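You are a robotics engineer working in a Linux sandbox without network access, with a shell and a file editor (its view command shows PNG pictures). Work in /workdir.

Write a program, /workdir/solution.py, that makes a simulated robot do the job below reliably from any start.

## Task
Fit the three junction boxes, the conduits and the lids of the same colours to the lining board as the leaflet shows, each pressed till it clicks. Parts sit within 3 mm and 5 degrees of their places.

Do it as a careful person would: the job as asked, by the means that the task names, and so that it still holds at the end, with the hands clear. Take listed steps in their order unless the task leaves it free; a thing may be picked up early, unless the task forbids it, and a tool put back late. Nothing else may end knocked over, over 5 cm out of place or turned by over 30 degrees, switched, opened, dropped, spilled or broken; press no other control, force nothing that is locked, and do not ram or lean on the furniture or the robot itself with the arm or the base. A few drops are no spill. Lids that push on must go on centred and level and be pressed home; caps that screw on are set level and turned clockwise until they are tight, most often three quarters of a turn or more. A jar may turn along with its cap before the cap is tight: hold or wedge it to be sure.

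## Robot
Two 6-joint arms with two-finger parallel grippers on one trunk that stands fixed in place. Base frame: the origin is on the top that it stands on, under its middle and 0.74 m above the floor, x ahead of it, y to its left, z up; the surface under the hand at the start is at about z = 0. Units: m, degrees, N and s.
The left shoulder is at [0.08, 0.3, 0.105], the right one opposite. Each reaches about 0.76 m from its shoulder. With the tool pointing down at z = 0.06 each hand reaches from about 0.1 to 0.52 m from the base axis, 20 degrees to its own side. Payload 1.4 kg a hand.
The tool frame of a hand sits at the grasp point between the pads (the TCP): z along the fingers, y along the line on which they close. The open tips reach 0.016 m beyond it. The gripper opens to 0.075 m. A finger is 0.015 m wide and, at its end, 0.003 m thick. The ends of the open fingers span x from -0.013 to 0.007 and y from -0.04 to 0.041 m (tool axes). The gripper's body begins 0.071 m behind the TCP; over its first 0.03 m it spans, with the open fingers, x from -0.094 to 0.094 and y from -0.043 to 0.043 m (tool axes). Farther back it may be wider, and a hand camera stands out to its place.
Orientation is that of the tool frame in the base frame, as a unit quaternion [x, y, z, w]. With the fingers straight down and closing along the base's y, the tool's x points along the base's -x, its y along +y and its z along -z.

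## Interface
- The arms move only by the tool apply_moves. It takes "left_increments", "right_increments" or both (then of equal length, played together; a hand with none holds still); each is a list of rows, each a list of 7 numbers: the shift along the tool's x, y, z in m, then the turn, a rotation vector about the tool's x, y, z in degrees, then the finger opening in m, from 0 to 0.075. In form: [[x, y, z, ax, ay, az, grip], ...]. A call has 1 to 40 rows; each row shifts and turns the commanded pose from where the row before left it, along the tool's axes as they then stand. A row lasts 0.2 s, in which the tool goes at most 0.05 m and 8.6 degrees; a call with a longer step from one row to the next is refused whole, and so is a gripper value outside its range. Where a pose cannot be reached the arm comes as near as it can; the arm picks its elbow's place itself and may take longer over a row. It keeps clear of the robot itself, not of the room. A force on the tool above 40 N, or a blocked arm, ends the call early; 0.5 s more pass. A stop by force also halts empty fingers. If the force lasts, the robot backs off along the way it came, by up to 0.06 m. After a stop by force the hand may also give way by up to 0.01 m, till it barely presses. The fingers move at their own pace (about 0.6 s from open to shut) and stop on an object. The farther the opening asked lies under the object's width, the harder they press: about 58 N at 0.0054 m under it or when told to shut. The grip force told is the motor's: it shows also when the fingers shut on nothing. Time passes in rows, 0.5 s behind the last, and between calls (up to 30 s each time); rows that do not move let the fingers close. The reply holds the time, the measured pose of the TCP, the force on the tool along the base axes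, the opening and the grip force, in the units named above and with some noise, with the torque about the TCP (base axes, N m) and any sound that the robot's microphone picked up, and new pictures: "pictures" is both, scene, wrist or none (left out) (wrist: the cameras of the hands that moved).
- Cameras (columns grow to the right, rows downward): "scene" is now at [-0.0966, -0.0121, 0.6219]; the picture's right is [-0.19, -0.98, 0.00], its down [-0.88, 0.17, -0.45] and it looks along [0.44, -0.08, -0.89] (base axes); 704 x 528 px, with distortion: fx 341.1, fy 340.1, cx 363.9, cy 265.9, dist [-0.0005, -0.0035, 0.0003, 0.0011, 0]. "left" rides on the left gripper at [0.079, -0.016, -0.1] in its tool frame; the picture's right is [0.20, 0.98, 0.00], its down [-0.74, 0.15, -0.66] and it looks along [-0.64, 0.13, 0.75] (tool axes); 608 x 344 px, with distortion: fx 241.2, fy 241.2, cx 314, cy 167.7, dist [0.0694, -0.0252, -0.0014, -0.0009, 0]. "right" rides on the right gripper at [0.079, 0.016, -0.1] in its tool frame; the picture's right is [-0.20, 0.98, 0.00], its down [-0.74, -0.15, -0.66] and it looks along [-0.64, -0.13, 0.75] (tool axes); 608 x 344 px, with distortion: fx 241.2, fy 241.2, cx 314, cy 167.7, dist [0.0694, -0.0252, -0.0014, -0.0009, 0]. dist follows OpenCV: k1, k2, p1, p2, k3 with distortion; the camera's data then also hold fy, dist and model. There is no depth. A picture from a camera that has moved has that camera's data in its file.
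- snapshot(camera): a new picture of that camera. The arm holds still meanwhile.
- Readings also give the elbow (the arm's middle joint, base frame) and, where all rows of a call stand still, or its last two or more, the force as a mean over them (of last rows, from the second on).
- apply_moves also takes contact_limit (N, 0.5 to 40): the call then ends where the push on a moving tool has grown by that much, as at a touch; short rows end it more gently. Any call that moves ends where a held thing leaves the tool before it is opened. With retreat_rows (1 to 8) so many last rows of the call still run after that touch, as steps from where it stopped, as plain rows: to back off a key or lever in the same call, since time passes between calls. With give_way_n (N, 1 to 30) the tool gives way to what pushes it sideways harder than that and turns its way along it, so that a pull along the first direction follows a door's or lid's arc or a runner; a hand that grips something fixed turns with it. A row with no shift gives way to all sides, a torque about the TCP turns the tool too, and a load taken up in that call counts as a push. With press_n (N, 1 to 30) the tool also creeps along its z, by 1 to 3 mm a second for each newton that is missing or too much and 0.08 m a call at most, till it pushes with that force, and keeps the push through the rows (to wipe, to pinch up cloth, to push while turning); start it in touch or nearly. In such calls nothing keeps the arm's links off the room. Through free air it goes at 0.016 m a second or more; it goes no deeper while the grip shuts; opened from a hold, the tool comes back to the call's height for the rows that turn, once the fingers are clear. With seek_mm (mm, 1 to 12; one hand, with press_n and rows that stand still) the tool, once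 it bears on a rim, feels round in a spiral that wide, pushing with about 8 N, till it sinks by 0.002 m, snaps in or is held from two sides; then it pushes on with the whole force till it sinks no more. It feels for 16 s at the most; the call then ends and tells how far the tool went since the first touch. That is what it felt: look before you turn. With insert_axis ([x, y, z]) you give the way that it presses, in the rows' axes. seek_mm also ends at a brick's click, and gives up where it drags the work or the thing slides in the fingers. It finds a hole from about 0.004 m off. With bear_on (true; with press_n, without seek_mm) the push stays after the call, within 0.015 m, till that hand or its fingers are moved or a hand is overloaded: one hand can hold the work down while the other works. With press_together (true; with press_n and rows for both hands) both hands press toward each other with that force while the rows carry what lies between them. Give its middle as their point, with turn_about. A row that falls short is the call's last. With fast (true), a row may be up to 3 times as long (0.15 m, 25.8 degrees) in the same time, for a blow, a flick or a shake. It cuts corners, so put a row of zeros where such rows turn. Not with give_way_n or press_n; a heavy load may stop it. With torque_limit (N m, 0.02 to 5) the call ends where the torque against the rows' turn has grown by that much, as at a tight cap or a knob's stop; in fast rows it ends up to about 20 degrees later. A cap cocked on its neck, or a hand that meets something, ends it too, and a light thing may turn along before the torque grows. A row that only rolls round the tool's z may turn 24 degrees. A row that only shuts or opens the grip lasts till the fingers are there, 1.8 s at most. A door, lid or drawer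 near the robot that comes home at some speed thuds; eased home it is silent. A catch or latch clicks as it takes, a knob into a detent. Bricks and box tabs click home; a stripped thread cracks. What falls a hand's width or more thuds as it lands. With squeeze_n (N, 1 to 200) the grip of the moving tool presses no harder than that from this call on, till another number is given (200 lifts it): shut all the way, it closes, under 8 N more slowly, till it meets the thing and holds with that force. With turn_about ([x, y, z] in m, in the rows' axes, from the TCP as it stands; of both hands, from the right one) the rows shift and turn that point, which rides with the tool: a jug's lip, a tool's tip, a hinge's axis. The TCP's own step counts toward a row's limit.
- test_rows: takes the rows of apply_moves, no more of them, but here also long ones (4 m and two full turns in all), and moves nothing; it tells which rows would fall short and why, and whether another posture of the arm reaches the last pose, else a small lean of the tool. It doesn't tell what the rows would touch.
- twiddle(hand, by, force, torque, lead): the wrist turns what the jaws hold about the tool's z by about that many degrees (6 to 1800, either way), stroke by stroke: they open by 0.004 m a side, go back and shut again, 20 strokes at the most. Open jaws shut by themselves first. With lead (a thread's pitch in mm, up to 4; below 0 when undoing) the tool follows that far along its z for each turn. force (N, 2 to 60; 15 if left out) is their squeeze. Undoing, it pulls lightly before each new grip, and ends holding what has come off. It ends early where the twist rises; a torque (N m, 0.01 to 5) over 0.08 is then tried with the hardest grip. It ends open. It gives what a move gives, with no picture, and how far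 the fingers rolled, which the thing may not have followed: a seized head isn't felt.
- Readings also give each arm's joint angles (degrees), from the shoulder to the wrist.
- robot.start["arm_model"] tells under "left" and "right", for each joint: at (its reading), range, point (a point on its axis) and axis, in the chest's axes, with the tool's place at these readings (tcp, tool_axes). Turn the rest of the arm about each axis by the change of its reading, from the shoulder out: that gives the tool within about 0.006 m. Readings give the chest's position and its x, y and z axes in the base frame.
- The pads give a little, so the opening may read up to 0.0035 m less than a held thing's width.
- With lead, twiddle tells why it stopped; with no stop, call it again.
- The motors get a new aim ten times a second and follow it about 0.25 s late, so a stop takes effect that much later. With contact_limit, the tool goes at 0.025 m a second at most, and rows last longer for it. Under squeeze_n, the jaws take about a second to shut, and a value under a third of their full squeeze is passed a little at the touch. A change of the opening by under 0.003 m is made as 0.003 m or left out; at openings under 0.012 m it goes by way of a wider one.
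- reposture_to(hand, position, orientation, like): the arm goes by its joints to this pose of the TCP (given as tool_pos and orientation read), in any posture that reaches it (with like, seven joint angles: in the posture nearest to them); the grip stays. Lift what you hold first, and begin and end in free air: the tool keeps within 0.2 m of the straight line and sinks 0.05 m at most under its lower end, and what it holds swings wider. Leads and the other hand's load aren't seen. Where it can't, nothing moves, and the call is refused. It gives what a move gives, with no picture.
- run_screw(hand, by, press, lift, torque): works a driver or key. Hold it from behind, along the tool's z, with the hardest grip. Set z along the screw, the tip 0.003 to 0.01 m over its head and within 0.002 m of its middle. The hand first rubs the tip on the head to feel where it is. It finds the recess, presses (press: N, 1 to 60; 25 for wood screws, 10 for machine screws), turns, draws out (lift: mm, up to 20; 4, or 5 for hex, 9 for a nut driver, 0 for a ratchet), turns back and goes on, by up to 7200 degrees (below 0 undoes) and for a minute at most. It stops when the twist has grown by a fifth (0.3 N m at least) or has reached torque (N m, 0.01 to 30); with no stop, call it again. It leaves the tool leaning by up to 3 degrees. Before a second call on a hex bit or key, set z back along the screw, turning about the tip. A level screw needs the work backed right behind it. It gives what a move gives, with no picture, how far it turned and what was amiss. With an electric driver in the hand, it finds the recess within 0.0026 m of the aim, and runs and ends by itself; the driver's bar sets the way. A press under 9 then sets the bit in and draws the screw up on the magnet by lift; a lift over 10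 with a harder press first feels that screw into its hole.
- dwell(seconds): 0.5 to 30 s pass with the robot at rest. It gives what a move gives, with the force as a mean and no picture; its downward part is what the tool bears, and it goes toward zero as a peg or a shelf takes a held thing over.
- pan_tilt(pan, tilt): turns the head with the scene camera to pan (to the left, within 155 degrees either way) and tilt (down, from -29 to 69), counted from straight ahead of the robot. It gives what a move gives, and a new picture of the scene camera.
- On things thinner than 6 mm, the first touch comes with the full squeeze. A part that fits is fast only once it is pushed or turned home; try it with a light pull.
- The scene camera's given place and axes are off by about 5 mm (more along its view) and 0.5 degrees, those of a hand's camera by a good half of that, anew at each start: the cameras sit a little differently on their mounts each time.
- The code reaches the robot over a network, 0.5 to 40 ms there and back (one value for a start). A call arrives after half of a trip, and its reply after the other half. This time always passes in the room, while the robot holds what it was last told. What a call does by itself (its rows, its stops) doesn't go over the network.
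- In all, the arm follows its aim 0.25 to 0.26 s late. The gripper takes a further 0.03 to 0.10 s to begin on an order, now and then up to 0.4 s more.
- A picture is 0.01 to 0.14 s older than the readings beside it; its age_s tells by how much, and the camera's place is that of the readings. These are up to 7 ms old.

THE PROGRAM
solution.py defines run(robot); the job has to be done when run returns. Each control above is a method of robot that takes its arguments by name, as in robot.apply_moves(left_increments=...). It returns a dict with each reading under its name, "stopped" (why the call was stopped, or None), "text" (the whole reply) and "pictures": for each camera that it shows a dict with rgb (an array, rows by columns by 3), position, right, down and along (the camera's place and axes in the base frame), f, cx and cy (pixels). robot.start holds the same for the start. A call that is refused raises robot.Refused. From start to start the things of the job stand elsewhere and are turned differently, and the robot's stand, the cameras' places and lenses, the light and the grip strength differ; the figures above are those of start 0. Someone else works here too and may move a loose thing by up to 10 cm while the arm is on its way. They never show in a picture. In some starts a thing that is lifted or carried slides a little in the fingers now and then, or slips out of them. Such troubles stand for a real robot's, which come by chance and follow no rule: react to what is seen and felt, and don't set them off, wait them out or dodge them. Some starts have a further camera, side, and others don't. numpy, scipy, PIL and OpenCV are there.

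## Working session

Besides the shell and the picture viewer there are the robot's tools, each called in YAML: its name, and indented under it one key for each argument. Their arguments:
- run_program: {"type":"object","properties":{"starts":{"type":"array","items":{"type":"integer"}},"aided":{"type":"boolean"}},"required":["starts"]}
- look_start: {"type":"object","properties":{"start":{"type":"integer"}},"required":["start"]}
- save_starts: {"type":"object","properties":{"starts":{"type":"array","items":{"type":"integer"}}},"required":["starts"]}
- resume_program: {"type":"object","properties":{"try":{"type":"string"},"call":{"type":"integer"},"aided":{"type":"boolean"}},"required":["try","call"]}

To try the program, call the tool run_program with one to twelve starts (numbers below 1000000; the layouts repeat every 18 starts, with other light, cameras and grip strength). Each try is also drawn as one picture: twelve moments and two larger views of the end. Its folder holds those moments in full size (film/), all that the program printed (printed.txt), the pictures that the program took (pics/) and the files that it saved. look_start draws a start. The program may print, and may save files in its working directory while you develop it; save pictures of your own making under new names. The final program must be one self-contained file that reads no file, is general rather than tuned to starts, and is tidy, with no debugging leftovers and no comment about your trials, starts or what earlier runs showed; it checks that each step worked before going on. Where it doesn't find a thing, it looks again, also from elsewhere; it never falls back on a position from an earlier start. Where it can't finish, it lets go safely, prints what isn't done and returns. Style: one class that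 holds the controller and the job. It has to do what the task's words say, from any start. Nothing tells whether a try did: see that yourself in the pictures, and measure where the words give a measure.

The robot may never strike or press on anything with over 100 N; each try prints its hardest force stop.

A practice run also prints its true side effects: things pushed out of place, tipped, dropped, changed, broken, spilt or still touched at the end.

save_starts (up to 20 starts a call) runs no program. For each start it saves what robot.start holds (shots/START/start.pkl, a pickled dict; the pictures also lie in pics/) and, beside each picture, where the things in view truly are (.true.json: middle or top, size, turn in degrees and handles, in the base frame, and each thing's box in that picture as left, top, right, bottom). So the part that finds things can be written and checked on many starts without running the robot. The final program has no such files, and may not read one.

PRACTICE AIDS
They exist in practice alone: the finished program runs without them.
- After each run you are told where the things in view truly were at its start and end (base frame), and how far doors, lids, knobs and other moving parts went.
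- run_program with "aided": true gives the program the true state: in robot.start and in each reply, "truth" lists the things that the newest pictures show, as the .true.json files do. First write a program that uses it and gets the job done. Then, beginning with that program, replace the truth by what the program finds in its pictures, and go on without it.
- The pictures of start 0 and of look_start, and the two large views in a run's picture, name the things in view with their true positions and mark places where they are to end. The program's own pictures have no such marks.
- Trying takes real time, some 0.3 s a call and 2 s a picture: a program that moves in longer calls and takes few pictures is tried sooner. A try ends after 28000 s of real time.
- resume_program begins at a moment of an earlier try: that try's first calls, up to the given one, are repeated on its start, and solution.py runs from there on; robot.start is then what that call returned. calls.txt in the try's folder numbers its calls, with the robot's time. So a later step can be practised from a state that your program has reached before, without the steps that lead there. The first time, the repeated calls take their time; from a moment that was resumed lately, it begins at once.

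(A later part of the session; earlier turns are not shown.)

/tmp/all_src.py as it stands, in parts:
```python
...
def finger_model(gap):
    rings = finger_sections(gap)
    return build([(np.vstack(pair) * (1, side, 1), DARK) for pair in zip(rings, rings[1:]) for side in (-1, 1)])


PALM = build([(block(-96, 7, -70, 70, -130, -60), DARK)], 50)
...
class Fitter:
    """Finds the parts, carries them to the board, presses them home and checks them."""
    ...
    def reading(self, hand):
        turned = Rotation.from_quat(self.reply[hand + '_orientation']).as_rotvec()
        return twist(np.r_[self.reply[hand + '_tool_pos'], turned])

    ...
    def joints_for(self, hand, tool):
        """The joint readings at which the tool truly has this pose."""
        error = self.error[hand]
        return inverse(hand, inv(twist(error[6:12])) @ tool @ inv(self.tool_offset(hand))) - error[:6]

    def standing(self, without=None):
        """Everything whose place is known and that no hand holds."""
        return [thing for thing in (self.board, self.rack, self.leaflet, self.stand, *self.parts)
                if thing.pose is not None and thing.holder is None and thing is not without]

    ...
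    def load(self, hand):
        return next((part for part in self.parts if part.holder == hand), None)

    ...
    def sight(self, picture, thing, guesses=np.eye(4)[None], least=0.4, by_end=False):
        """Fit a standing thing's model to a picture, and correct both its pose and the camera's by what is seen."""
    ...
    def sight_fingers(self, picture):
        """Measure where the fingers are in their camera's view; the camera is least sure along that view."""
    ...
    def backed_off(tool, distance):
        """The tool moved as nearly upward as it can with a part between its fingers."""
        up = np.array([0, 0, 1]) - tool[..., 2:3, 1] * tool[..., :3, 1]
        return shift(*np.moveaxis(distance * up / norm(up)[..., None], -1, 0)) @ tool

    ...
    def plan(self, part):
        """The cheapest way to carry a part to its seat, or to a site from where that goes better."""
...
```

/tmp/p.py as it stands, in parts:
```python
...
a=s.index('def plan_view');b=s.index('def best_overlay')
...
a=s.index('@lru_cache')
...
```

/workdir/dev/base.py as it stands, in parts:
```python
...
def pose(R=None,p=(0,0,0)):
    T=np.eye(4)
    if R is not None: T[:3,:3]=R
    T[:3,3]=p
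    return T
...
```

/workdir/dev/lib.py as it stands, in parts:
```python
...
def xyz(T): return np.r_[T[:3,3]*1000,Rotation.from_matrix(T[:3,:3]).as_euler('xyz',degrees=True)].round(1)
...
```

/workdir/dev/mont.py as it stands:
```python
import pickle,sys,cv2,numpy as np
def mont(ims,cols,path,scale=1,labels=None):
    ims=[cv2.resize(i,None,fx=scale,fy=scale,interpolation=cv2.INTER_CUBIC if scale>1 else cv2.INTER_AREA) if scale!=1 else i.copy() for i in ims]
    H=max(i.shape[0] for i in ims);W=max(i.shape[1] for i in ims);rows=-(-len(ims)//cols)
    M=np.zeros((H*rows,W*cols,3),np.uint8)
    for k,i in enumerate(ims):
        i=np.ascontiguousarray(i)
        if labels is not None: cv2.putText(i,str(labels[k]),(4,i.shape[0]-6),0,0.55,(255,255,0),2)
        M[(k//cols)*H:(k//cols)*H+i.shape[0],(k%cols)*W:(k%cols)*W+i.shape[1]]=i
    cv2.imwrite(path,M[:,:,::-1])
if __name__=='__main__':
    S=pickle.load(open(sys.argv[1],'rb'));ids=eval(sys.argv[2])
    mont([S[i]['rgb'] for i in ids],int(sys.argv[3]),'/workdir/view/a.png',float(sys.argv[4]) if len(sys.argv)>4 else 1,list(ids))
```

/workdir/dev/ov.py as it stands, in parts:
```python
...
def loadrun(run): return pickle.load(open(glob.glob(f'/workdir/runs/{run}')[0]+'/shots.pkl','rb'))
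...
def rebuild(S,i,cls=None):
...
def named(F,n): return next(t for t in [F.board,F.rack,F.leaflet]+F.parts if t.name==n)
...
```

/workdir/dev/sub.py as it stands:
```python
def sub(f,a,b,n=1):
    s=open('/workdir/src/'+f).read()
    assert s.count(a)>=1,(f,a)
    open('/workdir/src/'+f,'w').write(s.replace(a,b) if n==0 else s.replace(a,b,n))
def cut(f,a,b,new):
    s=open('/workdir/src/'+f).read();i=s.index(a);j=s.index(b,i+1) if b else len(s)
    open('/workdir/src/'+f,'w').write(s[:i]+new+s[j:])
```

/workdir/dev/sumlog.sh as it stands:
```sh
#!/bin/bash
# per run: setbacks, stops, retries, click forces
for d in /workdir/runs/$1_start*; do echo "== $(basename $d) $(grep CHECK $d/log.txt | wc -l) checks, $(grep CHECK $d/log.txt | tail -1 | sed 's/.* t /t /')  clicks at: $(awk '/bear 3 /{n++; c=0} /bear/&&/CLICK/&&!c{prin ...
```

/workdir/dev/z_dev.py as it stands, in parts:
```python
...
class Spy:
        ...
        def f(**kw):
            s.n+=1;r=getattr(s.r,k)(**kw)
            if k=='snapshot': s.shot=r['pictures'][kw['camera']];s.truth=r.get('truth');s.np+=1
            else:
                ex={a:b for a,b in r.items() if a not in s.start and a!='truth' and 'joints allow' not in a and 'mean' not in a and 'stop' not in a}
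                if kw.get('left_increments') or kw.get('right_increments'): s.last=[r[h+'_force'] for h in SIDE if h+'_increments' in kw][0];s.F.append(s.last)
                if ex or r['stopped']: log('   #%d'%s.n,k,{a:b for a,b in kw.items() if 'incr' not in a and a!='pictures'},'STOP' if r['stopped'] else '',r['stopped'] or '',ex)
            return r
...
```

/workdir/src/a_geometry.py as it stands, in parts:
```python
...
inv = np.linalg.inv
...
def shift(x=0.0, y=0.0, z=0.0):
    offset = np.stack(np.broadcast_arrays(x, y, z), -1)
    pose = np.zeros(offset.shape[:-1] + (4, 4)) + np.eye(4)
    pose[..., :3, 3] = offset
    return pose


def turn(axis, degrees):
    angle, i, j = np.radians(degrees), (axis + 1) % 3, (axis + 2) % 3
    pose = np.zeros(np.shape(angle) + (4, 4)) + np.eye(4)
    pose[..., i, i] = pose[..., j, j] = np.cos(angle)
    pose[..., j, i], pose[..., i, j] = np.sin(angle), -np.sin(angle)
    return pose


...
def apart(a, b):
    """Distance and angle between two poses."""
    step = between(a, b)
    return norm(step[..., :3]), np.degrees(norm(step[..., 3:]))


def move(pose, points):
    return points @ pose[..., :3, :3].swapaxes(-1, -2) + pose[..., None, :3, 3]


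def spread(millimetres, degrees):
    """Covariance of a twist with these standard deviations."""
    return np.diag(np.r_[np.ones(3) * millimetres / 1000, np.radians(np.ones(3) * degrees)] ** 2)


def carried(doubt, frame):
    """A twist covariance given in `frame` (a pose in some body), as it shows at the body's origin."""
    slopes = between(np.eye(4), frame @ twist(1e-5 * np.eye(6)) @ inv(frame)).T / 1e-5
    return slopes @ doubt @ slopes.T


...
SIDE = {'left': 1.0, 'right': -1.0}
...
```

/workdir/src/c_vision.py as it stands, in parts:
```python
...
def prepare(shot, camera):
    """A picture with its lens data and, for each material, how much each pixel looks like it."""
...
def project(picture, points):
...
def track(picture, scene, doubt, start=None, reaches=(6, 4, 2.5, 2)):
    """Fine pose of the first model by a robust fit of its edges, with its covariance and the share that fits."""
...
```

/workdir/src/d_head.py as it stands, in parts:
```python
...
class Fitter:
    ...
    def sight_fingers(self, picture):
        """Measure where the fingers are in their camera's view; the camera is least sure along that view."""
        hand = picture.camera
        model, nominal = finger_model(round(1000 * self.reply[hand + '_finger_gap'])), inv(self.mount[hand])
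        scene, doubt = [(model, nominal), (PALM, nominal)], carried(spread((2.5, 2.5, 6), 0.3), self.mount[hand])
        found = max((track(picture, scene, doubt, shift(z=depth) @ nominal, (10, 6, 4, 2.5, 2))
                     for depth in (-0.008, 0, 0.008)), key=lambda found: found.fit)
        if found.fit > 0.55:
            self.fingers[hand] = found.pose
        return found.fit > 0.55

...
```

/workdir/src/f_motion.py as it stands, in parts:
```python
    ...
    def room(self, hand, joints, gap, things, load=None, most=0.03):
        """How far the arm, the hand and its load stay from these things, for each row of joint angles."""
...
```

```bash
cd /workdir; dev/sumlog.sh 027 12; grep -v "settle\|sight board" runs/027_start35/log.txt | sed 's/  */ /g' | cut -c1-170 | grep -n "load\|SETB\|fingers\|plan" | head -50
```

```text
== 027_start30 9 checks, t 740.7 real 1185  clicks at: 25 25 20 8 8 8 12 12 12 
162: #180 apply_moves {} STOP stopped in row 3 (left hand): the force on the tool passed its limit at 40 N (the readings are from after the stop)
231:SETBACK #237 orange lid it is not where it was seen
== 027_start32 9 checks, t 808.8 real 1301  clicks at: 20 25 20 8 (3 tries) 8 8 12 12 12 
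21:SETBACK #26 orange box it is not where it was seen
170: #180 apply_moves {} STOP stopped in row 2 (left hand): the force on the tool passed its limit at 40 N (the readings are from after the stop)
173:SETBACK #181 short conduit it does not click home
== 027_start33 9 checks, t 606.2 real 957  clicks at: 20 20 20 8 12 3 12 12 12 
== 027_start34 9 checks, t 979.1 real 1426  clicks at: 35 (2 tries) 25 16 8 8 8 12 16 16 
63:SETBACK #74 orange box it does not click home
148:SETBACK #159 green box the fingers met something
167:SETBACK #183 green box the fingers met something
186:SETBACK #206 green box the fingers met something
205:SETBACK #230 green box the fingers met something
310: #339 apply_moves {} STOP stopped in row 2 (left hand): the force on the tool passed its limit at 40 N (the readings are from after the stop)
379:SETBACK #401 green lid it is not where it was seen
== 027_start35 1 checks, t 240.2 real 417  clicks at: 25 
23:SETBACK #26 orange box it is not where it was seen
47:SETBACK #52 orange box it is not seen in the hand
111:SETBACK #127 blue box it is not seen in the hand
114:SETBACK #130 blue box it is not seen in the hand
117:SETBACK #133 blue box it is not seen in the hand
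120:SETBACK #136 blue box it is not seen in the hand
123:SETBACK #139 blue box it is not seen in the hand
126:SETBACK #142 blue box it is not seen in the hand
== 027_start38 9 checks, t 622.1 real 980  clicks at: 25 30 20 8 8 12 12 12 16 
21:SETBACK #27 orange box it is not where it was seen
8: plan orange box right stage [140. 0. 12. 0. 0. -90.] cost 1.7 q [ -7. 32. 83. 50. -6. -21.] -> [ 74. 6. 118. 40. 5. 15.] 1.5s
9: pic3 fingers fit 0.38 133 [ 0. 0. 0. -0. 0. 0.]
10: pic4 fingers fit 0.43 138 [ 0. 0. 0. -0. 0. 0.]
11: pic5 fingers fit 0.43 136 [ 0. 0. 0. -0. 0. 0.]
14: plan orange box right stage [140. 0. 12. 0. 0. -90.] cost 1.6 q [ -7. 34. 80. 55. -4. -20.] -> [ 72. 4. 120. 45. 7. 14.] 1.7s
16:SETBACK #26 orange box it is not where it was seen
17: #27 fingers 0.08 0.075 0.0
26: plan orange box right stage [140. 0. 12. 0. 0. -90.] cost 1.6 q [-15. 32. 84. 53. -2. -14.] -> [ 72. 4. 120. 45. 7. 14.] 1.6s
29: plan orange box right stage [140. 0. 12. 0. 0. -90.] cost 1.6 q [-15. 32. 83. 53. -1. -11.] -> [ 72. 4. 120. 45. 7. 14.] 1.7s
33: #49 fingers 0 0.0549 58.3
35: pic13 load False fit 0.39 0.34 0.39 0.31 0.33 0.33 0.26 0.27 0.35 301 in tool [ 0. 0. 0. 0. 0. -0.]
36:SETBACK #52 orange box it is not seen in the hand
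38: pic14 load True fit 0.46 0.40 0.38 0.36 0.30 0.39 0.20 0.27 0.25 297 in tool [ 0.1 0. 0.8 0. 0.8 -0. ]
40: #59 fingers 0.0677 0.0679 0.0
49: plan orange box left final cost 0.1 q [-80. 33. 80. 61. -7. -52.] -> [-51. 16. 99. 59. 6. 51.] 0.1s
50: pic18 fingers fit 0.81 129 [-1.5 -0.4 3.1 0.1 -0. 0. ]
53: plan orange box left final cost 0.2 q [-80. 32. 82. 61. -10. -51.] -> [-50. 15. 101. 59. 3. 51.] 0.1s
57: #89 fingers 0 0.0551 59.1
59: pic23 load True fit 0.78 301 in tool [-0.1 0.1 0.3 0. -0.1 0. ]
60: pic24 load True fit 0.80 302 in tool [-0.1 0.1 0.4 0.1 -0. -0. ]
61: pic25 load True fit 0.82 299 in tool [-0.1 0.1 0.4 0.1 0. -0. ]
71: #109 fingers 0.0669 0.067 0.0
75: plan blue box right stage [140. 0. 12. 0. 0. 180.] cost 2.9 q [-69. -16. 138. 57. -6. -56.] -> [ 74. 11. 111. 54. 4. 13.] 1.7s
78: plan blue box right stage [140. 0. 12. 0. 0. 180.] cost 3.3 q [-66. -17. 137. 59. -6. -58.] -> [ 73. 11. 111. 54. 4. 14.] 1.6s
82: #124 fingers 0 0.0551 59.2
84: pic29 load False fit 0.43 0.38 0.46 0.40 0.38 0.33 0.30 0.27 0.39 392 in tool [-0. 0. 0. -0. 0. -0.]
85:SETBACK #127 blue box it is not seen in the hand
87: pic30 load False fit 0.35 0.36 0.38 0.42 0.34 0.31 0.34 0.24 0.40 392 in tool [-0. 0. 0. -0. 0. -0.]
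88:SETBACK #130 blue box it is not seen in the hand
90: pic31 load False fit 0.37 0.33 0.42 0.43 0.41 0.31 0.31 0.37 0.44 391 in tool [-0. 0. 0. -0. 0. -0.]
91:SETBACK #133 blue box it is not seen in the hand
93: pic32 load False fit 0.40 0.33 0.37 0.42 0.41 0.24 0.31 0.37 0.40 394 in tool [-0. 0. 0. -0. 0. -0.]
94:SETBACK #136 blue box it is not seen in the hand
96: pic33 load False fit 0.37 0.31 0.36 0.34 0.38 0.32 0.35 0.34 0.40 391 in tool [-0. 0. 0. -0. 0. -0.]
97:SETBACK #139 blue box it is not seen in the hand
99: pic34 load False fit 0.38 0.38 0.39 0.33 0.39 0.34 0.34 0.37 0.41 390 in tool [-0. 0. 0. -0. 0. -0.]
100:SETBACK #142 blue box it is not seen in the hand
102: pic35 load False fit 0.39 0.41 0.43 0.44 0.34 0.31 0.31 0.37 0.37 390 in tool [-0. 0. 0. -0. 0. -0.]
104: #147 fingers 0.074 0.0741 0.1
106: #149 fingers 0.0791 0.0741 0.1
```

```bash
cd /workdir/dev; cat ov.py; OMP_NUM_THREADS=1 python3 ov.py 027_start35 '[3,4,13,29]' 2 1.3
```

```text
from lib import *
import types
def loadrun(run): return pickle.load(open(glob.glob(f'/workdir/runs/{run}')[0]+'/shots.pkl','rb'))
_F=None
def rebuild(S,i,cls=None):
    global _F
    s=S[i];st=s['state']
    if _F is None: _F=Fitter(SimpleNamespace(start=pickle.load(open('/workdir/shots/0/start.pkl','rb'))))
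    import copy;st=copy.deepcopy(st);F=_F
    for t in [F.board,F.rack,F.leaflet]+F.parts: vars(t).update(st['things'][t.name])
    vars(F).update(st['me']);F.reply=st['reply']
    for c in F.error:
        if len(F.error[c])==21: F.error[c]=np.insert(F.error[c],[9]*3,0);F.doubt[c]=np.insert(np.insert(F.doubt[c],[9]*3,0,0),[9]*3,0,1)
    rgb=cv2.imdecode(s['jpg'],1);p=prepare(dict(s['shot'],rgb=rgb),s['camera']);p.pose=F.camera_pose(p.camera,p.given,F.error[p.camera]);p.rgb=rgb
    return F,p
def named(F,n): return next(t for t in [F.board,F.rack,F.leaflet]+F.parts if t.name==n)
def overlay(S,i,scale=2):
    F,p=rebuild(S,i);im=cv2.resize(p.rgb,None,fx=scale,fy=scale,interpolation=cv2.INTER_CUBIC)
    for name,T,ok in S[i]['notes']:
        if T is None: continue
        if name=='fingers': sc=[(finger_model(round(1000*F.reply[p.camera+'_finger_gap'])),T)]
        else: t=named(F,name);sc=[(t.model,T)]+F.scene(p,t)
        draw(p.rgb,p,sc,scale,im,(255,0,255) if ok else (255,255,0))
    return im
if __name__=='__main__':
    S=loadrun(sys.argv[1]);ids=eval(sys.argv[2]);sc=float(sys.argv[4]) if len(sys.argv)>4 else 1.5
    mont([overlay(S,i,sc) for i in ids],int(sys.argv[3]),'/workdir/view/a.png',1,list(ids))
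```

View /workdir/view/a.png

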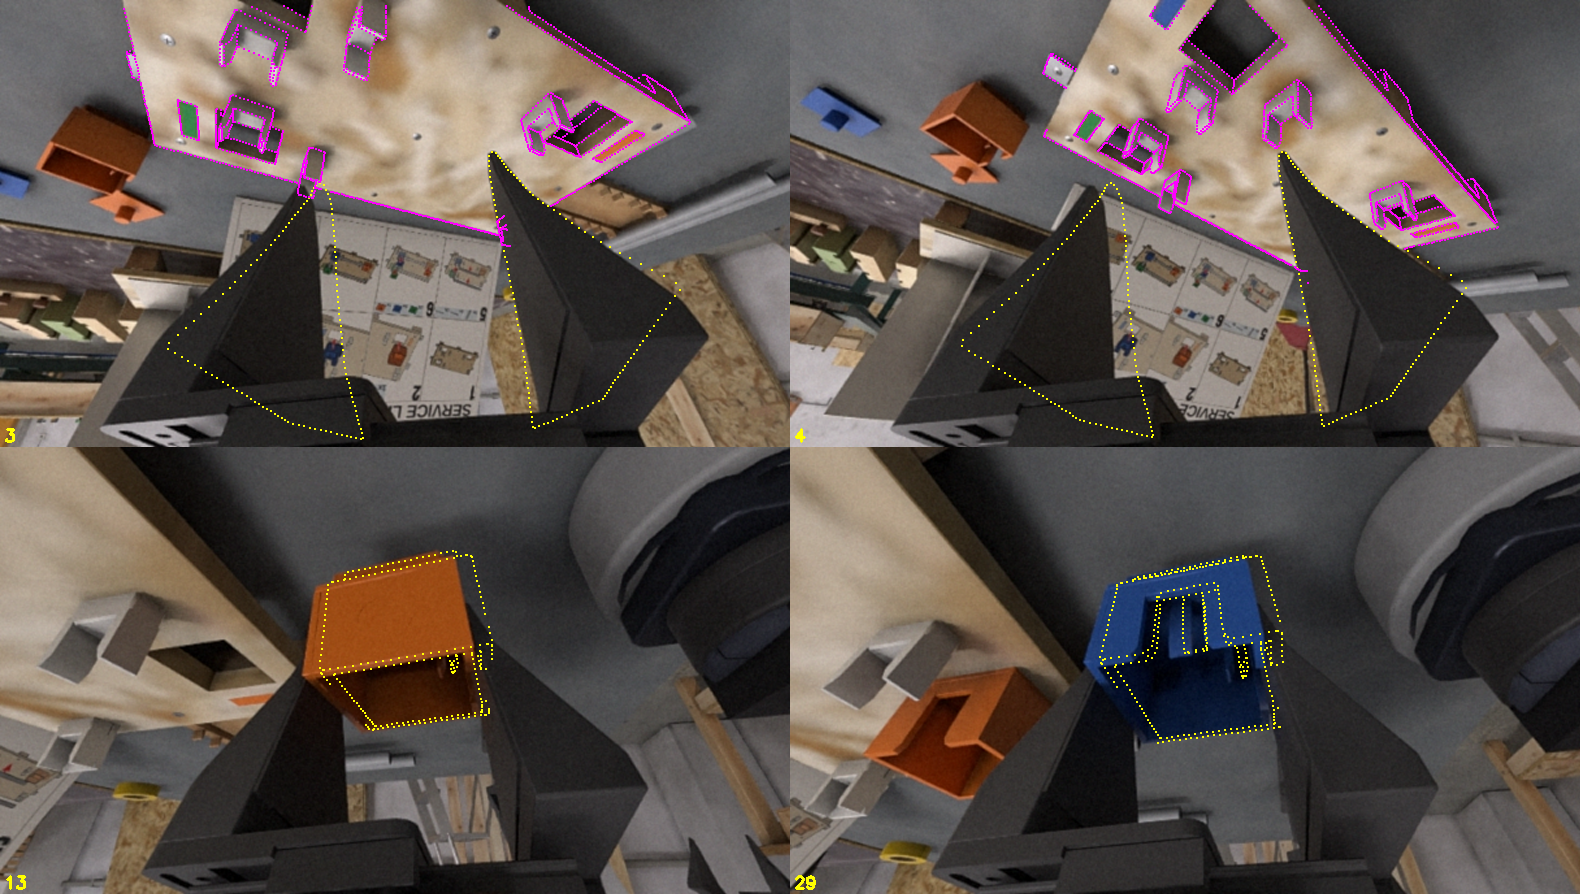

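save_starts:
  starts: [35,100,101,102,103,104,105,106,107,108,109,110,111,112,113,114,115,116,117,118]

```text
shots/35: start.pkl, pics/000_scene.true.json, pics/000_right.true.json, pics/000_left.true.json
shots/100: start.pkl, pics/000_scene.true.json, pics/000_right.true.json, pics/000_left.true.json
shots/101: start.pkl, pics/000_scene.true.json, pics/000_right.true.json, pics/000_left.true.json
shots/102: start.pkl, pics/000_scene.true.json, pics/000_right.true.json, pics/000_left.true.json
shots/103: start.pkl, pics/000_scene.true.json, pics/000_right.true.json, pics/000_left.true.json
shots/104: start.pkl, pics/000_scene.true.json, pics/000_right.true.json, pics/000_left.true.json
shots/105: start.pkl, pics/000_scene.true.json, pics/000_right.true.json, pics/000_left.true.json
shots/106: start.pkl, pics/000_scene.true.json, pics/000_right.true.json, pics/000_left.true.json
shots/107: start.pkl, pics/000_scene.true.json, pics/000_right.true.json, pics/000_left.true.json
shots/108: start.pkl, pics/000_scene.true.json, pics/000_right.true.json, pics/000_left.true.json
shots/109: start.pkl, pics/000_scene.true.json, pics/000_right.true.json, pics/000_left.true.json
shots/110: start.pkl, pics/000_scene.true.json, pics/000_right.true.json, pics/000_left.true.json
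shots/111: start.pkl, pics/000_scene.true.json, pics/000_right.true.json, pics/000_left.true.json
shots/112: start.pkl, pics/000_scene.true.json, pics/000_right.true.json, pics/000_left.true.json
shots/113: start.pkl, pics/000_scene.true.json, pics/000_right.true.json, pics/000_left.true.json
shots/114: start.pkl, pics/000_scene.true.json, pics/000_right.true.json, pics/000_left.true.json
shots/115: start.pkl, pics/000_scene.true.json, pics/000_right.true.json, pics/000_left.true.json
shots/116: start.pkl, pics/000_scene.true.json, pics/000_right.true.json, pics/000_left.true.json
shots/117: start.pkl, pics/000_scene.true.json, pics/000_right.true.json, pics/000_left.true.json
shots/118: start.pkl, pics/000_scene.true.json, pics/000_right.true.json, pics/000_left.true.json
```

```bash
cd /workdir; ls shots | tr '\n' ' '; cat dev/lib.py; grep -h "fingers fit" runs/02[0-7]*/log.txt | sed 's/  */ /g' | awk '{print $2,$4,$6,$7,$8,$9}' | head -70 | column -c 200
```

```text
0 1 10 100 101 102 103 104 105 106 107 108 109 11 110 111 112 113 114 115 116 117 118 12 13 14 15 16 17 2 3 35 4 5 6 7 8 9 import glob,pickle,sys,time,os
_src=''.join(open(f).read() for f in sorted(glob.glob('/workdir/src/[a-y]_*.py')))
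open('/tmp/all_src.py','w').write(_src)
exec(compile(_src,'/tmp/all_src.py','exec'))
from mont import mont
np.set_printoptions(precision=4,suppress=True,linewidth=170)
def survey(s): return pickle.load(open(glob.glob(f'/workdir/runs/01[01]_start{s}/shots.pkl')[0],'rb'))
def draw(rgb,p,scene,scale=2,im=None,col=(255,0,255)):
    if im is None: im=cv2.resize(rgb,None,fx=scale,fy=scale,interpolation=cv2.INTER_CUBIC)
    e=visible_edges(p,scene,most=9000)
    if e is not None:
        for u in e.pixels:
            x,y=np.round((u+0.5)*scale-0.5).astype(int);im[y:y+2,x:x+2]=col
    return im
def xyz(T): return np.r_[T[:3,3]*1000,Rotation.from_matrix(T[:3,:3]).as_euler('xyz',degrees=True)].round(1)
import json
def truth(s):
    out={}
    for f in glob.glob(f'/workdir/shots/{s%18}/pics/*.true.json'):
        for t in json.load(open(f))['things']: out[(t['name'],tuple(t['centre']))]=t
    if s>=18 and s<36:
        for sh in survey(s):
            T=sh['truth'];T=T['things'] if isinstance(T,dict) else T
            for t in T or []:
                if not any(k[0]==t['name'] and np.allclose(k[1],t['centre'],atol=0.005) for k in out): out[(t['name'],tuple(t['centre']))]=t
    return list(out.values())bash: column: command not found
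```

```bash
cd /workdir/dev; cat > t50.py <<'E'
from lib import *
import sys
out=[]
for s in sorted(os.listdir('/workdir/shots'),key=int):
    st=pickle.load(open(f'/workdir/shots/{s}/start.pkl','rb'))
    F=Fitter(SimpleNamespace(start=st));line=s
    for h in SIDE:
        p=prepare(st['pictures'][h],h)
        model, nominal = finger_model(75), inv(F.mount[h])
        scene, doubt = [(model, nominal), (PALM, nominal)], carried(spread((3.5, 3.5, 6), 0.3), F.mount[h])
        t=time.time()
        old=max((track(p, scene, doubt, shift(z=d) @ nominal, (10, 6, 4, 2.5, 2)) for d in (-0.008, 0, 0.008)), key=lambda f: f.fit)
        new=max((track(p, scene, doubt, shift(x,y,d) @ nominal, (10, 6, 4, 2.5, 2)) for d in (-0.008, 0, 0.008) for x in (-.006,0,.006) for y in (-.005,0,.005)), key=lambda f: f.fit)
        line+='  | %.2f %.2f %s d%.1f'%(old.fit,new.fit,xyz(new.pose@inv(nominal))[:3],1000*apart(old.pose,new.pose)[0])
    print(line,'%.1fs'%(time.time()-t))
E
OMP_NUM_THREADS=1 python3 t50.py
```

```text
0  | 0.84 0.84 [ 0.4 -0.1  1.1] d0.0  | 0.65 0.67 [-0.1  0.4 -2.7] d0.3 0.6s
1  | 0.84 0.85 [ 0.7 -1.6 -5.4] d0.0  | 0.79 0.80 [-3.9 -1.6 -0.4] d0.0 0.6s
2  | 0.77 0.79 [3.  0.1 1.5] d0.0  | 0.81 0.81 [-0.7 -1.1 -4. ] d0.0 0.6s
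3  | 0.78 0.78 [ 1.2 -4.1 -1.6] d0.1  | 0.75 0.76 [ 4.  -0.2 -4.7] d0.0 0.6s
4  | 0.83 0.86 [-2.7  2.  -0.9] d0.1  | 0.72 0.72 [-0.2 -1.6 -2.1] d0.0 0.6s
5  | 0.82 0.82 [ 2.4  0.2 -1. ] d0.0  | 0.72 0.79 [1.5 0.5 1.4] d0.6 0.6s
6  | 0.82 0.82 [-1.   1.3 -3.7] d0.0  | 0.70 0.70 [0.1 0.6 0.5] d0.0 0.6s
7  | 0.78 0.78 [ 1.1 -2.2  2.4] d0.0  | 0.77 0.83 [ 0.7 -0.4  1.7] d0.1 0.6s
8  | 0.81 0.81 [ 4.   0.4 -3.4] d0.0  | 0.79 0.87 [ 5.9  2.2 -6.1] d0.1 0.6s
9  | 0.82 0.84 [0.4 0.8 0.6] d0.0  | 0.66 0.67 [2.6 1.3 3.6] d0.1 0.6s
10  | 0.86 0.86 [-1.6 -1.4 -3.1] d0.0  | 0.69 0.75 [-0.7  0.5 -1.1] d0.1 0.6s
11  | 0.80 0.83 [ 1.3 -0.9  2.8] d0.1  | 0.73 0.73 [-2.4 -0.5 -2.8] d0.0 0.6s
12  | 0.86 0.86 [2.  2.4 0.9] d0.0  | 0.72 0.72 [ 1.  -1.3 -1.2] d0.0 0.6s
13  | 0.82 0.84 [-1.8 -1.2  3.2] d0.2  | 0.74 0.78 [0.1 0.1 2.1] d0.1 0.6s
14  | 0.83 0.83 [-1.3 -2.7 -1.4] d0.0  | 0.69 0.69 [-2.  -2.7 -9.7] d0.0 0.6s
15  | 0.84 0.85 [-0.7  0.8  5.1] d0.0  | 0.80 0.80 [-0.8  0.4 -2.3] d0.0 0.6s
16  | 0.77 0.78 [ 0.6  0.1 -0.7] d0.1  | 0.68 0.68 [ 1.   0.2 10.8] d0.1 0.7s
17  | 0.88 0.88 [-2.4  0.2 -2.8] d0.0  | 0.80 0.81 [0.6 0.4 1.8] d0.1 0.7s
35  | 0.82 0.82 [-0.6 -1.   3.4] d0.0  | 0.36 0.81 [ -6.   -0.3 -10.1] d14.0 0.6s
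100  | 0.84 0.84 [-2.9 -0.7 -0.7] d0.0  | 0.75 0.76 [ 3.4 -1.  -3.8] d0.0 0.7s
101  | 0.80 0.81 [-2.8 -1.2  0.3] d0.0  | 0.78 0.80 [0.2 1.9 1.7] d0.1 0.7s
102  | 0.74 0.78 [2.  1.  2.3] d0.3  | 0.71 0.71 [2.6 0.  4.8] d0.0 0.7s
103  | 0.86 0.86 [-0.  -0.3 -4.2] d0.0  | 0.84 0.84 [1.6 2.4 0.1] d0.0 0.6s
104  | 0.81 0.82 [ 0.9  0.5 -3.1] d0.0  | 0.77 0.77 [-0.5  0.   2.1] d0.0 0.6s
105  | 0.85 0.85 [ 0.1 -1.1 -8.7] d0.0  | 0.76 0.79 [ 3.  -3.4 -3.5] d0.0 0.6s
106  | 0.83 0.84 [-1.8 -0.8  2.7] d0.1  | 0.65 0.66 [-1.   1.8  4.3] d0.0 0.6s
107  | 0.70 0.71 [ 1.4 -3.2  4.3] d0.6  | 0.74 0.79 [-0.4 -0.6 -1. ] d0.1 0.6s
108  | 0.84 0.85 [ 0.4 -0.6 -5.2] d0.0  | 0.75 0.75 [-1.2 -3.  -5.4] d0.0 0.6s
109  | 0.74 0.76 [ 1.1 -2.5  0.7] d0.0  | 0.82 0.86 [ 0.9  1.1 -2.7] d0.3 0.6s
110  | 0.75 0.81 [-0.6  0.5  1.4] d0.3  | 0.76 0.76 [-1.2 -1.6  3.9] d0.0 0.6s
111  | 0.82 0.83 [-1.8  0.6  2.1] d0.0  | 0.74 0.75 [-2.3 -0.3  1.3] d0.1 0.7s
112  | 0.83 0.83 [-3.7 -0.9 -4.5] d0.0  | 0.74 0.75 [-2.1 -0.7  3.2] d0.0 0.7s
113  | 0.73 0.82 [-1.1 -3.  -1.2] d0.2  | 0.72 0.73 [-0.1  0.5 -1.7] d0.0 0.6s
114  | 0.84 0.84 [-1.8  1.4  2.3] d0.0  | 0.64 0.67 [ 0.8 -1.7  5. ] d0.2 0.7s
115  | 0.83 0.83 [ 0.6 -1.2 -0.3] d0.0  | 0.73 0.73 [ 0.4 -3.8 -1.8] d0.1 0.6s
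116  | 0.76 0.76 [-3.  -2.9  3.7] d0.0  | 0.80 0.82 [-0.4 -1.5  0.4] d0.1 0.6s
117  | 0.75 0.80 [-2.7 -1.3  1.1] d0.2  | 0.68 0.70 [ 2.6 -0.   1.4] d0.1 0.6s
118  | 0.77 0.78 [ 4.1  2.3 -3.2] d0.0  | 0.77 0.77 [-0.8  1.1  2.8] d0.0 0.6s
```

```bash
cd /workdir/dev; python3 - <<'E'
from sub import *
cut('d_head.py',"        scene, doubt = [(model, nominal), (PALM, nominal)]","        if found.fit > 0.55:","""        scene, doubt = [(model, nominal), (PALM, nominal)], carried(spread((3, 3, 6), 0.3), self.mount[hand])
        offsets = product((-0.007, 0, 0.007), (-0.005, 0, 0.005), (-0.009, 0, 0.009))
        found = max((track(picture, scene, doubt, shift(*offset) @ nominal, (10, 6, 4, 2.5, 2)) for offset in offsets),
                    key=lambda found: found.fit)
""")
E
cd ..; L=runs/027_start34/log.txt; sed -n '44,66p;134,168p' $L | grep -v "sight board" | sed 's/  */ /g' | cut -c1-170; echo; sed -n '205,240p' $L | grep -v "sight board" | sed 's/  */ /g' | cut -c1-170
```

```text
 #56 glide True err [ 0.6 -0.4 -1.7] 0.25 F [0.6, -1.2, -2.5]
 pic14 load True fit 0.63 0.64 0.49 0.57 0.55 0.35 0.48 0.44 0.38 292 in tool [-0.7 0.2 3.8 0. 2.9 0. ]
 settle 3 err [-0.5 0.1 0.7] 0.26
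 pic15 load True fit 0.65 0.63 0.62 0.65 0.65 0.63 0.33 0.53 0.38 299 in tool [-0.6 0.2 3.7 0. 3. 0. ]
 settle 1 err [ 0.1 0.6 -0.1] 0.35
 pic16 load True fit 0.67 294 in tool [-0.5 0.2 3.7 0. 3. 0. ]
 #65 glide True err [ 0. 0.4 -0.8] 0.37 F [-0.7, -1.2, 0.7]
 #66 bear 3 True [-1.8 0.3 6.8 0.1 -0. -0.5] F [-2.3, 0.0, -1.0]
 #67 bear 8 True [-1.7 0.3 1.5 0.3 0.3 -0.2] F [1.4, -0.8, 9.7]
 #68 bear 12 True [-2.2 -0.1 1.1 0.1 0.3 -0.4] F [1.3, -0.6, 11.8]
 #69 bear 16 True [-2.5 -0.5 0.8 -0.1 0.4 -0.4] F [-1.2, 1.6, 14.7]
 #70 bear 20 True [-2.6 -0.4 0.5 -0.2 0.5 -0.4] F [1.6, -0.2, 18.6]
 #71 bear 25 True [-3.9 0.4 -1.7 0.1 1. -0.4] F [2.1, -0.8, 21.8]
 #72 bear 30 True [-5.2 0.6 -3.8 0.2 1.3 -0.4] F [4.0, -1.9, 24.7]
 #73 bear 35 True [-5.8 0.7 -5. 0.2 1.7 -0.4] F [2.3, -0.3, 30.7]
 #74 bear -4 True [-0. -0.9 7.9 -0.3 -0.2 -0.3] F [2.1, 0.4, -0.3]
SETBACK #74 orange box it does not click home
 #75 glide True err [-0.2 -0.2 1.5] 0.33 F [0.8, 0.8, -2.9]
 pic17 load True fit 0.71 302 in tool [ 0.1 0.1 1.8 0. -0.1 0. ]
 settle 1 err [ 0.8 -0.1 -0.2] 0.37
 #146 bear 1 True CLICK [-0.1 0.4 -1. -0.2 0.2 -0.2] F [0.0, 1.0, 0.0]
 #147 fingers 0.0659 0.066 0.0
 #148 glide True err [1.1 0.7 1.2] 0.58 F [-0.3, -1.0, -2.6]
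 pic30 #149 sight blue box True fit 0.87 0.69 0.57 0.75 319 moved [ 0.5 0. 0.6 0.4 -0.2 -0.4] cam [-0. -0. -0. -0. 0. 0.]
 CHECK blue box t 340.9 real 522
 plan green box right final cost 0.1 q [ 66. -6. 129. 44. -4. -26.] -> [ 34. 27. 83. 57. -6. -36.] 0.2s
 vantage [ -3. 5. -20. 23. 4. 2.]
 pic31 #151 sight green box True fit 0.92 0.79 0.68 0.82 448 moved [-3.1 1.2 0. 0. 0. -0.3] cam [-0. -0.1 0.3 -0.1 0. -0. ]
 plan green box right final cost 0.1 q [ 67. -6. 130. 44. -4. -27.] -> [ 34. 27. 83. 57. -5. -36.] 0.1s
 pic32 #153 sight green box True fit 0.90 0.79 0.70 0.79 436 moved [ 1.2 -0.3 0. -0. -0. 0.1] cam [-0.1 -0.2 0.1 0. 0. 0. ]
 settle 3 err [-0.7 -1.7 0.4] 0.45
 #157 glide True err [ 0.3 -0. 11.4] 1.01 F [-4.3, -0.1, 14.8]
 #159 reach False err [ 0.1 -1.5 7. ] F [-11.5, -2.3, 28.9]
SETBACK #159 green box the fingers met something
 #160 fingers 0.0795 0.0745 0.1
 #161 glide True err [1.9 0.9 0.6] 0.59 F [0.9, -0.6, -2.6]
 pic33 #173 sight rack True fit 0.72 785 moved [ 1. 4. 0. -0. -0. 2.4] cam [ 0.6 0.6 1.1 0. 0. -0. ]
 pic35 #173 sight green box True fit 0.86 0.78 0.66 0.77 500 moved [-2.1 -0.3 -0. -0. -0. 2.6] cam [-0.1 -0.1 0. -0. 0. 0. ]
 pic34 #173 sight orange lid True fit 0.92 133 moved [ 1.2 -2.5 0. 0. 0. -0.3] cam [ 0.2 0. -0.1 -0. -0. 0. ]
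 pic34 #173 sight blue lid True fit 0.93 133 moved [ 0.2 -0.5 -0. 0. 0. 0. ] cam [ 0. 0. -0. 0. -0. 0.]
 pic34 #173 sight green lid True fit 0.84 138 moved [-0.4 -2.1 0. 0. -0. -1.5] cam [ 0. -0. 0. -0. 0. -0.]
 plan green box right final cost 0.1 q [ 66. -6. 129. 44. -4. -26.] -> [ 34. 27. 83. 57. -5. -36.] 0.1s
 vantage [ -3. 5. -20. 23. 4. 2.]
 pic36 #176 sight green box True fit 0.91 0.79 0.68 0.82 447 moved [-1.8 -0.4 -0. -0. 0. -0.6] cam [ 0. 0.2 -0.1 -0. 0. 0. ]
 plan green box right final cost 0.1 q [ 66. -6. 130. 44. -4. -27.] -> [ 34. 27. 83. 57. -5. -36.] 0.1s
 pic37 #178 sight green box True fit 0.84 0.77 0.65 0.75 436 moved [-0.1 1. 0. -0. -0. 0.4] cam [-0.1 -0.2 0.2 0. -0. 0. ]
 settle 2 err [-0.5 -0.2 0.1] 0.28
 #181 glide True err [ 0.7 -1.6 10.2] 1.16 F [-3.0, 2.7, 13.6]
 #183 reach False err [ 0.6 -1.6 6.2] F [-8.6, -2.4, 26.3]
SETBACK #183 green box the fingers met something
 #184 fingers 0.0755 0.074 0.0

SETBACK #230 green box the fingers met something
 #231 fingers 0.079 0.074 0.1
 #232 glide True err [1.5 1.1 0.8] 0.37 F [0.7, 0.7, -2.0]
 pic48 #244 sight rack True fit 0.74 786 moved [ 1.1 3.9 0. -0. -0. 2.4] cam [ 0.4 0.4 1. 0. 0. -0. ]
 pic50 #244 sight green box True fit 0.86 0.76 0.64 0.75 501 moved [-2.1 -0.5 -0. -0. -0. 2.7] cam [-0. -0.1 0. -0. 0. 0. ]
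 pic49 #244 sight orange lid True fit 0.91 133 moved [ 1.2 -0.8 0. 0. 0. -0.4] cam [ 0.2 -0. -0.1 -0. -0. 0. ]
 pic49 #244 sight blue lid True fit 0.89 133 moved [ 0. 0.2 -0. 0. 0. 0.7] cam [ 0. 0. -0. 0. -0. 0.]
 pic49 #244 sight green lid True fit 0.93 138 moved [-0.5 -1.7 0. 0. -0. -1.6] cam [ 0. -0. 0. -0. -0. -0.]
 plan green box right final cost 0.1 q [ 66. -6. 129. 44. -4. -26.] -> [ 34. 27. 83. 57. -5. -36.] 0.1s
 vantage [ -3. 5. -19. 23. 4. 2.]
 pic51 #247 sight green box True fit 0.90 0.79 0.69 0.80 446 moved [-2. -1. -0. -0. 0. -0.7] cam [-0. 0.3 -0.3 -0. 0.1 0. ]
 plan green box right final cost 0.1 q [ 66. -6. 130. 44. -4. -27.] -> [ 34. 27. 83. 57. -5. -36.] 0.1s
 pic52 #249 sight green box True fit 0.92 0.79 0.69 0.82 437 moved [ 0.5 1.8 0. -0. -0. 0.2] cam [-0.3 -0.3 0.3 0. 0. 0. ]
 settle 2 err [ 0.5 0.6 -0.7] 0.29
 #252 glide True err [-0.4 -1.8 9.4] 1.06 F [-2.6, 0.9, 13.1]
 #254 reach True err [-0.3 -2.3 5.4] F [-9.4, -1.8, 24.1]
 #255 fingers 0 0.055 59.2
 #256 glide True err [ 0.3 -1.7 -0. ] 0.40 F [0.3, 0.5, -2.5]
 pic53 load True fit 0.51 0.66 0.61 0.67 0.66 0.35 0.68 0.52 0.59 0.65 394 in tool [ 2.5 -0.1 5.2 -0.1 2.1 0. ]
 settle 3 err [-0. 1.9 2.8] 0.48
 pic54 load True fit 0.66 392 in tool [ 0.1 -0.1 -0.4 -0.1 0.4 0. ]
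 #263 glide True err [ 0.5 -1.6 -0.6] 0.21 F [6.5, 3.3, 1.6]
 #264 bear 3 True [-1. -1. 2. -0.1 0.6 -0.5] F [-1.0, 1.0, -1.2]
 #265 bear 8 True [-1.4 -1.1 -0.8 -0.1 0.5 -0.2] F [1.1, 1.9, 8.4]
 #266 bear 12 True [-1.2 -1.7 -2. -0.1 0.5 -0.2] F [-0.1, 1.4, 10.9]
 #267 apply_moves {} {'heard': 'snap'}
 #267 bear 16 True CLICK [-0.8 -1.2 -3.8 -0.5 0.6 0. ] F [0.2, 1.5, 12.6]
 #268 bear 1 True CLICK [ 0. -0.5 -0.7 -0.4 0.2 0.1] F [2.7, 2.0, 0.5]
 #269 fingers 0.0713 0.071 0.0
 #270 glide True err [ 1.1 -0. 1.7] 0.43 F [-0.3, 0.1, -2.8]
```

```bash
cd /workdir/dev; cat > t51.py <<'E'
from ov import *
S=loadrun('027_start34')
for i in (32,37):
    F,p=rebuild(S,i);part=named(F,'green box');F.sight(p,part,part.guesses)
    c=F.plan(part);tool=part.pose@c.turn@c.grasp
    print('tool',xyz(tool),'grasp',xyz(c.grasp),'part',xyz(part.pose),'open',F.opening)
    print('err',F.error['right'][:6],F.error['right'][6:12]*1000,F.error['right'][12:18]*1000,xyz(F.mount['right']@F.fingers['right']))
    for lift in (0,0.011):
        q=F.joints_for('right',F.backed_off(tool,lift))[None]
        for t in F.standing():
            r=F.room('right',q,F.opening['right'],[t])
            if r[0]<0.016: print(lift,t.name,r*1000)
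    T=S[i]['truth'];T=T['things'] if isinstance(T,dict) else T
    print([(t['name'],t['centre'],t.get('turn')) for t in T if 'junction' in t['name']])
E
OMP_NUM_THREADS=1 python3 t51.py;  OMP_NUM_THREADS=1 python3 ov.py 027_start34 '[31,32,53,35]' 2 1.2
```

```text
tool [ 156.1  -94.7   32.7 -180.     8.  -137.8] grasp [ -2.9   0.   20.7 180.    8.  180. ] part [158.2 -92.8  12.   -0.    0.   42.2] open {'left': 0.06869017801100956, 'right': np.float64(0.07291191865643572)}
err [-0.7162  0.6607  0.6048  4.5973  0.9579  2.8596] [14.8536  0.9054 -2.6424  0.9641 -9.1583  0.0438] [ 0.7087 -0.2564 -0.2357  0.4381  3.9891 -7.7821] [ 5.7  1.8 -3.   0.1  0.  -0.1]
0 board [10.5307]
0 blue box [8.3246]
0 green box [8.456]
0.011 board [14.0569]
0.011 blue box [13.3853]
0.011 green box [8.456]
[('junction box', [0.255, 0.18, 0.056], None), ('junction box', [0.255, -0.08, 0.056], None), ('junction box', [0.163, -0.093, 0.027], None)]
tool [ 156.3  -95.    32.7 -180.     8.  -137.6] grasp [ -2.9   0.   20.7 180.    8.  180. ] part [158.4 -93.1  12.   -0.   -0.   42.4] open {'left': 0.06869017801100956, 'right': np.float64(0.07132901842913458)}
err [-0.723   0.6351  0.6221  4.611   0.9573  2.8694] [14.9527  1.0899 -2.6826  1.0201 -9.1094  0.0448] [ 0.7525 -0.2659 -0.2419  0.4066  3.8907 -7.7398] [ 5.7  1.8 -3.   0.1  0.  -0.1]
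0 board [10.8643]
0 blue box [8.529]
0 green box [7.6645]
0.011 board [14.3763]
0.011 blue box [13.7168]
0.011 green box [7.6645]
[('junction box', [0.255, 0.18, 0.056], None), ('junction box', [0.255, -0.08, 0.056], None), ('junction box', [0.163, -0.093, 0.027], None)]
```

View /workdir/view/a.png

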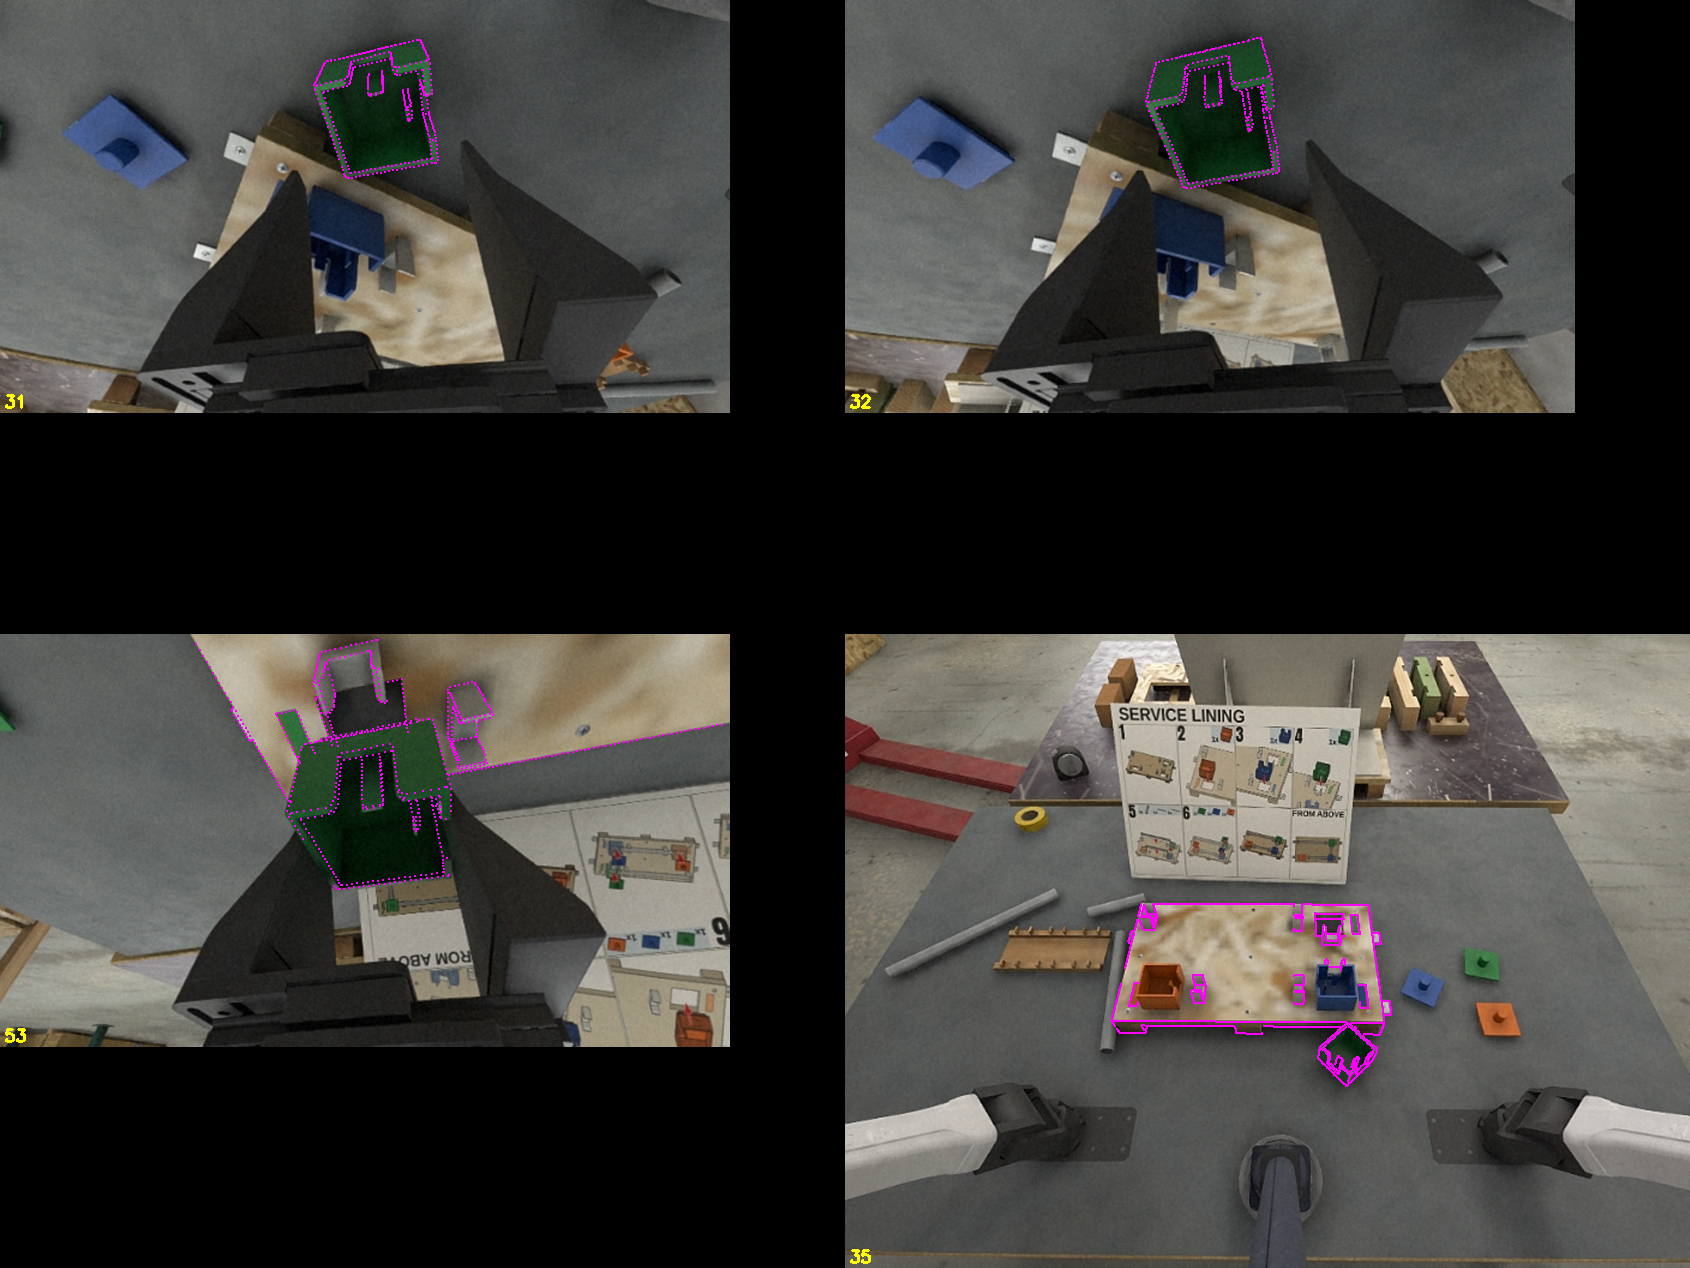

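```bash
cd /workdir/dev; cat > t52.py <<'E'
from ov import *
st=pickle.load(open('/workdir/shots/17/start.pkl','rb'));F=Fitter(SimpleNamespace(start=st))
ims=[]
for h in ['left']:
    p=prepare(st['pictures'][h],h);F.sight_fingers(p)
    rgb=(255*(st['pictures'][h]['rgb']/255)**0.55).astype(np.uint8)
    im=cv2.resize(rgb,None,fx=2,fy=2,interpolation=cv2.INTER_CUBIC)
    m=finger_model(75)
    for u in project(p,move(F.fingers[h],m.points)):
        x,y=np.round((u+.5)*2).astype(int)
        if 0<=x and 0<=y: im[y:y+2,x:x+2]=(255,0,255)
    ims.append(im[150:])
for s in (17,3):
    st=pickle.load(open(f'/workdir/shots/{s}/start.pkl','rb'));F=Fitter(SimpleNamespace(start=st))
    p=prepare(st['pictures']['scene'],'scene');rgb=(255*(st['pictures']['scene']['rgb']/255)**0.55).astype(np.uint8)
    row=[]
    for h in SIDE:
        c=project(p,move(inv(p.given)@F.reading(h),np.array([[-0.02,0,-0.05]])))[0].astype(int)
        c=np.clip(c,50,[650,470]);row.append(cv2.resize(rgb[c[1]-50:c[1]+50,c[0]-50:c[0]+50],(304,304),interpolation=cv2.INTER_CUBIC))
    ims.append(np.hstack(row))
im=np.vstack([ims[0],np.hstack(ims[1:])]);cv2.imwrite('/workdir/view/a.png',im[...,::-1])
E
OMP_NUM_THREADS=1 python3 t52.py
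```

```text
(no output)
```

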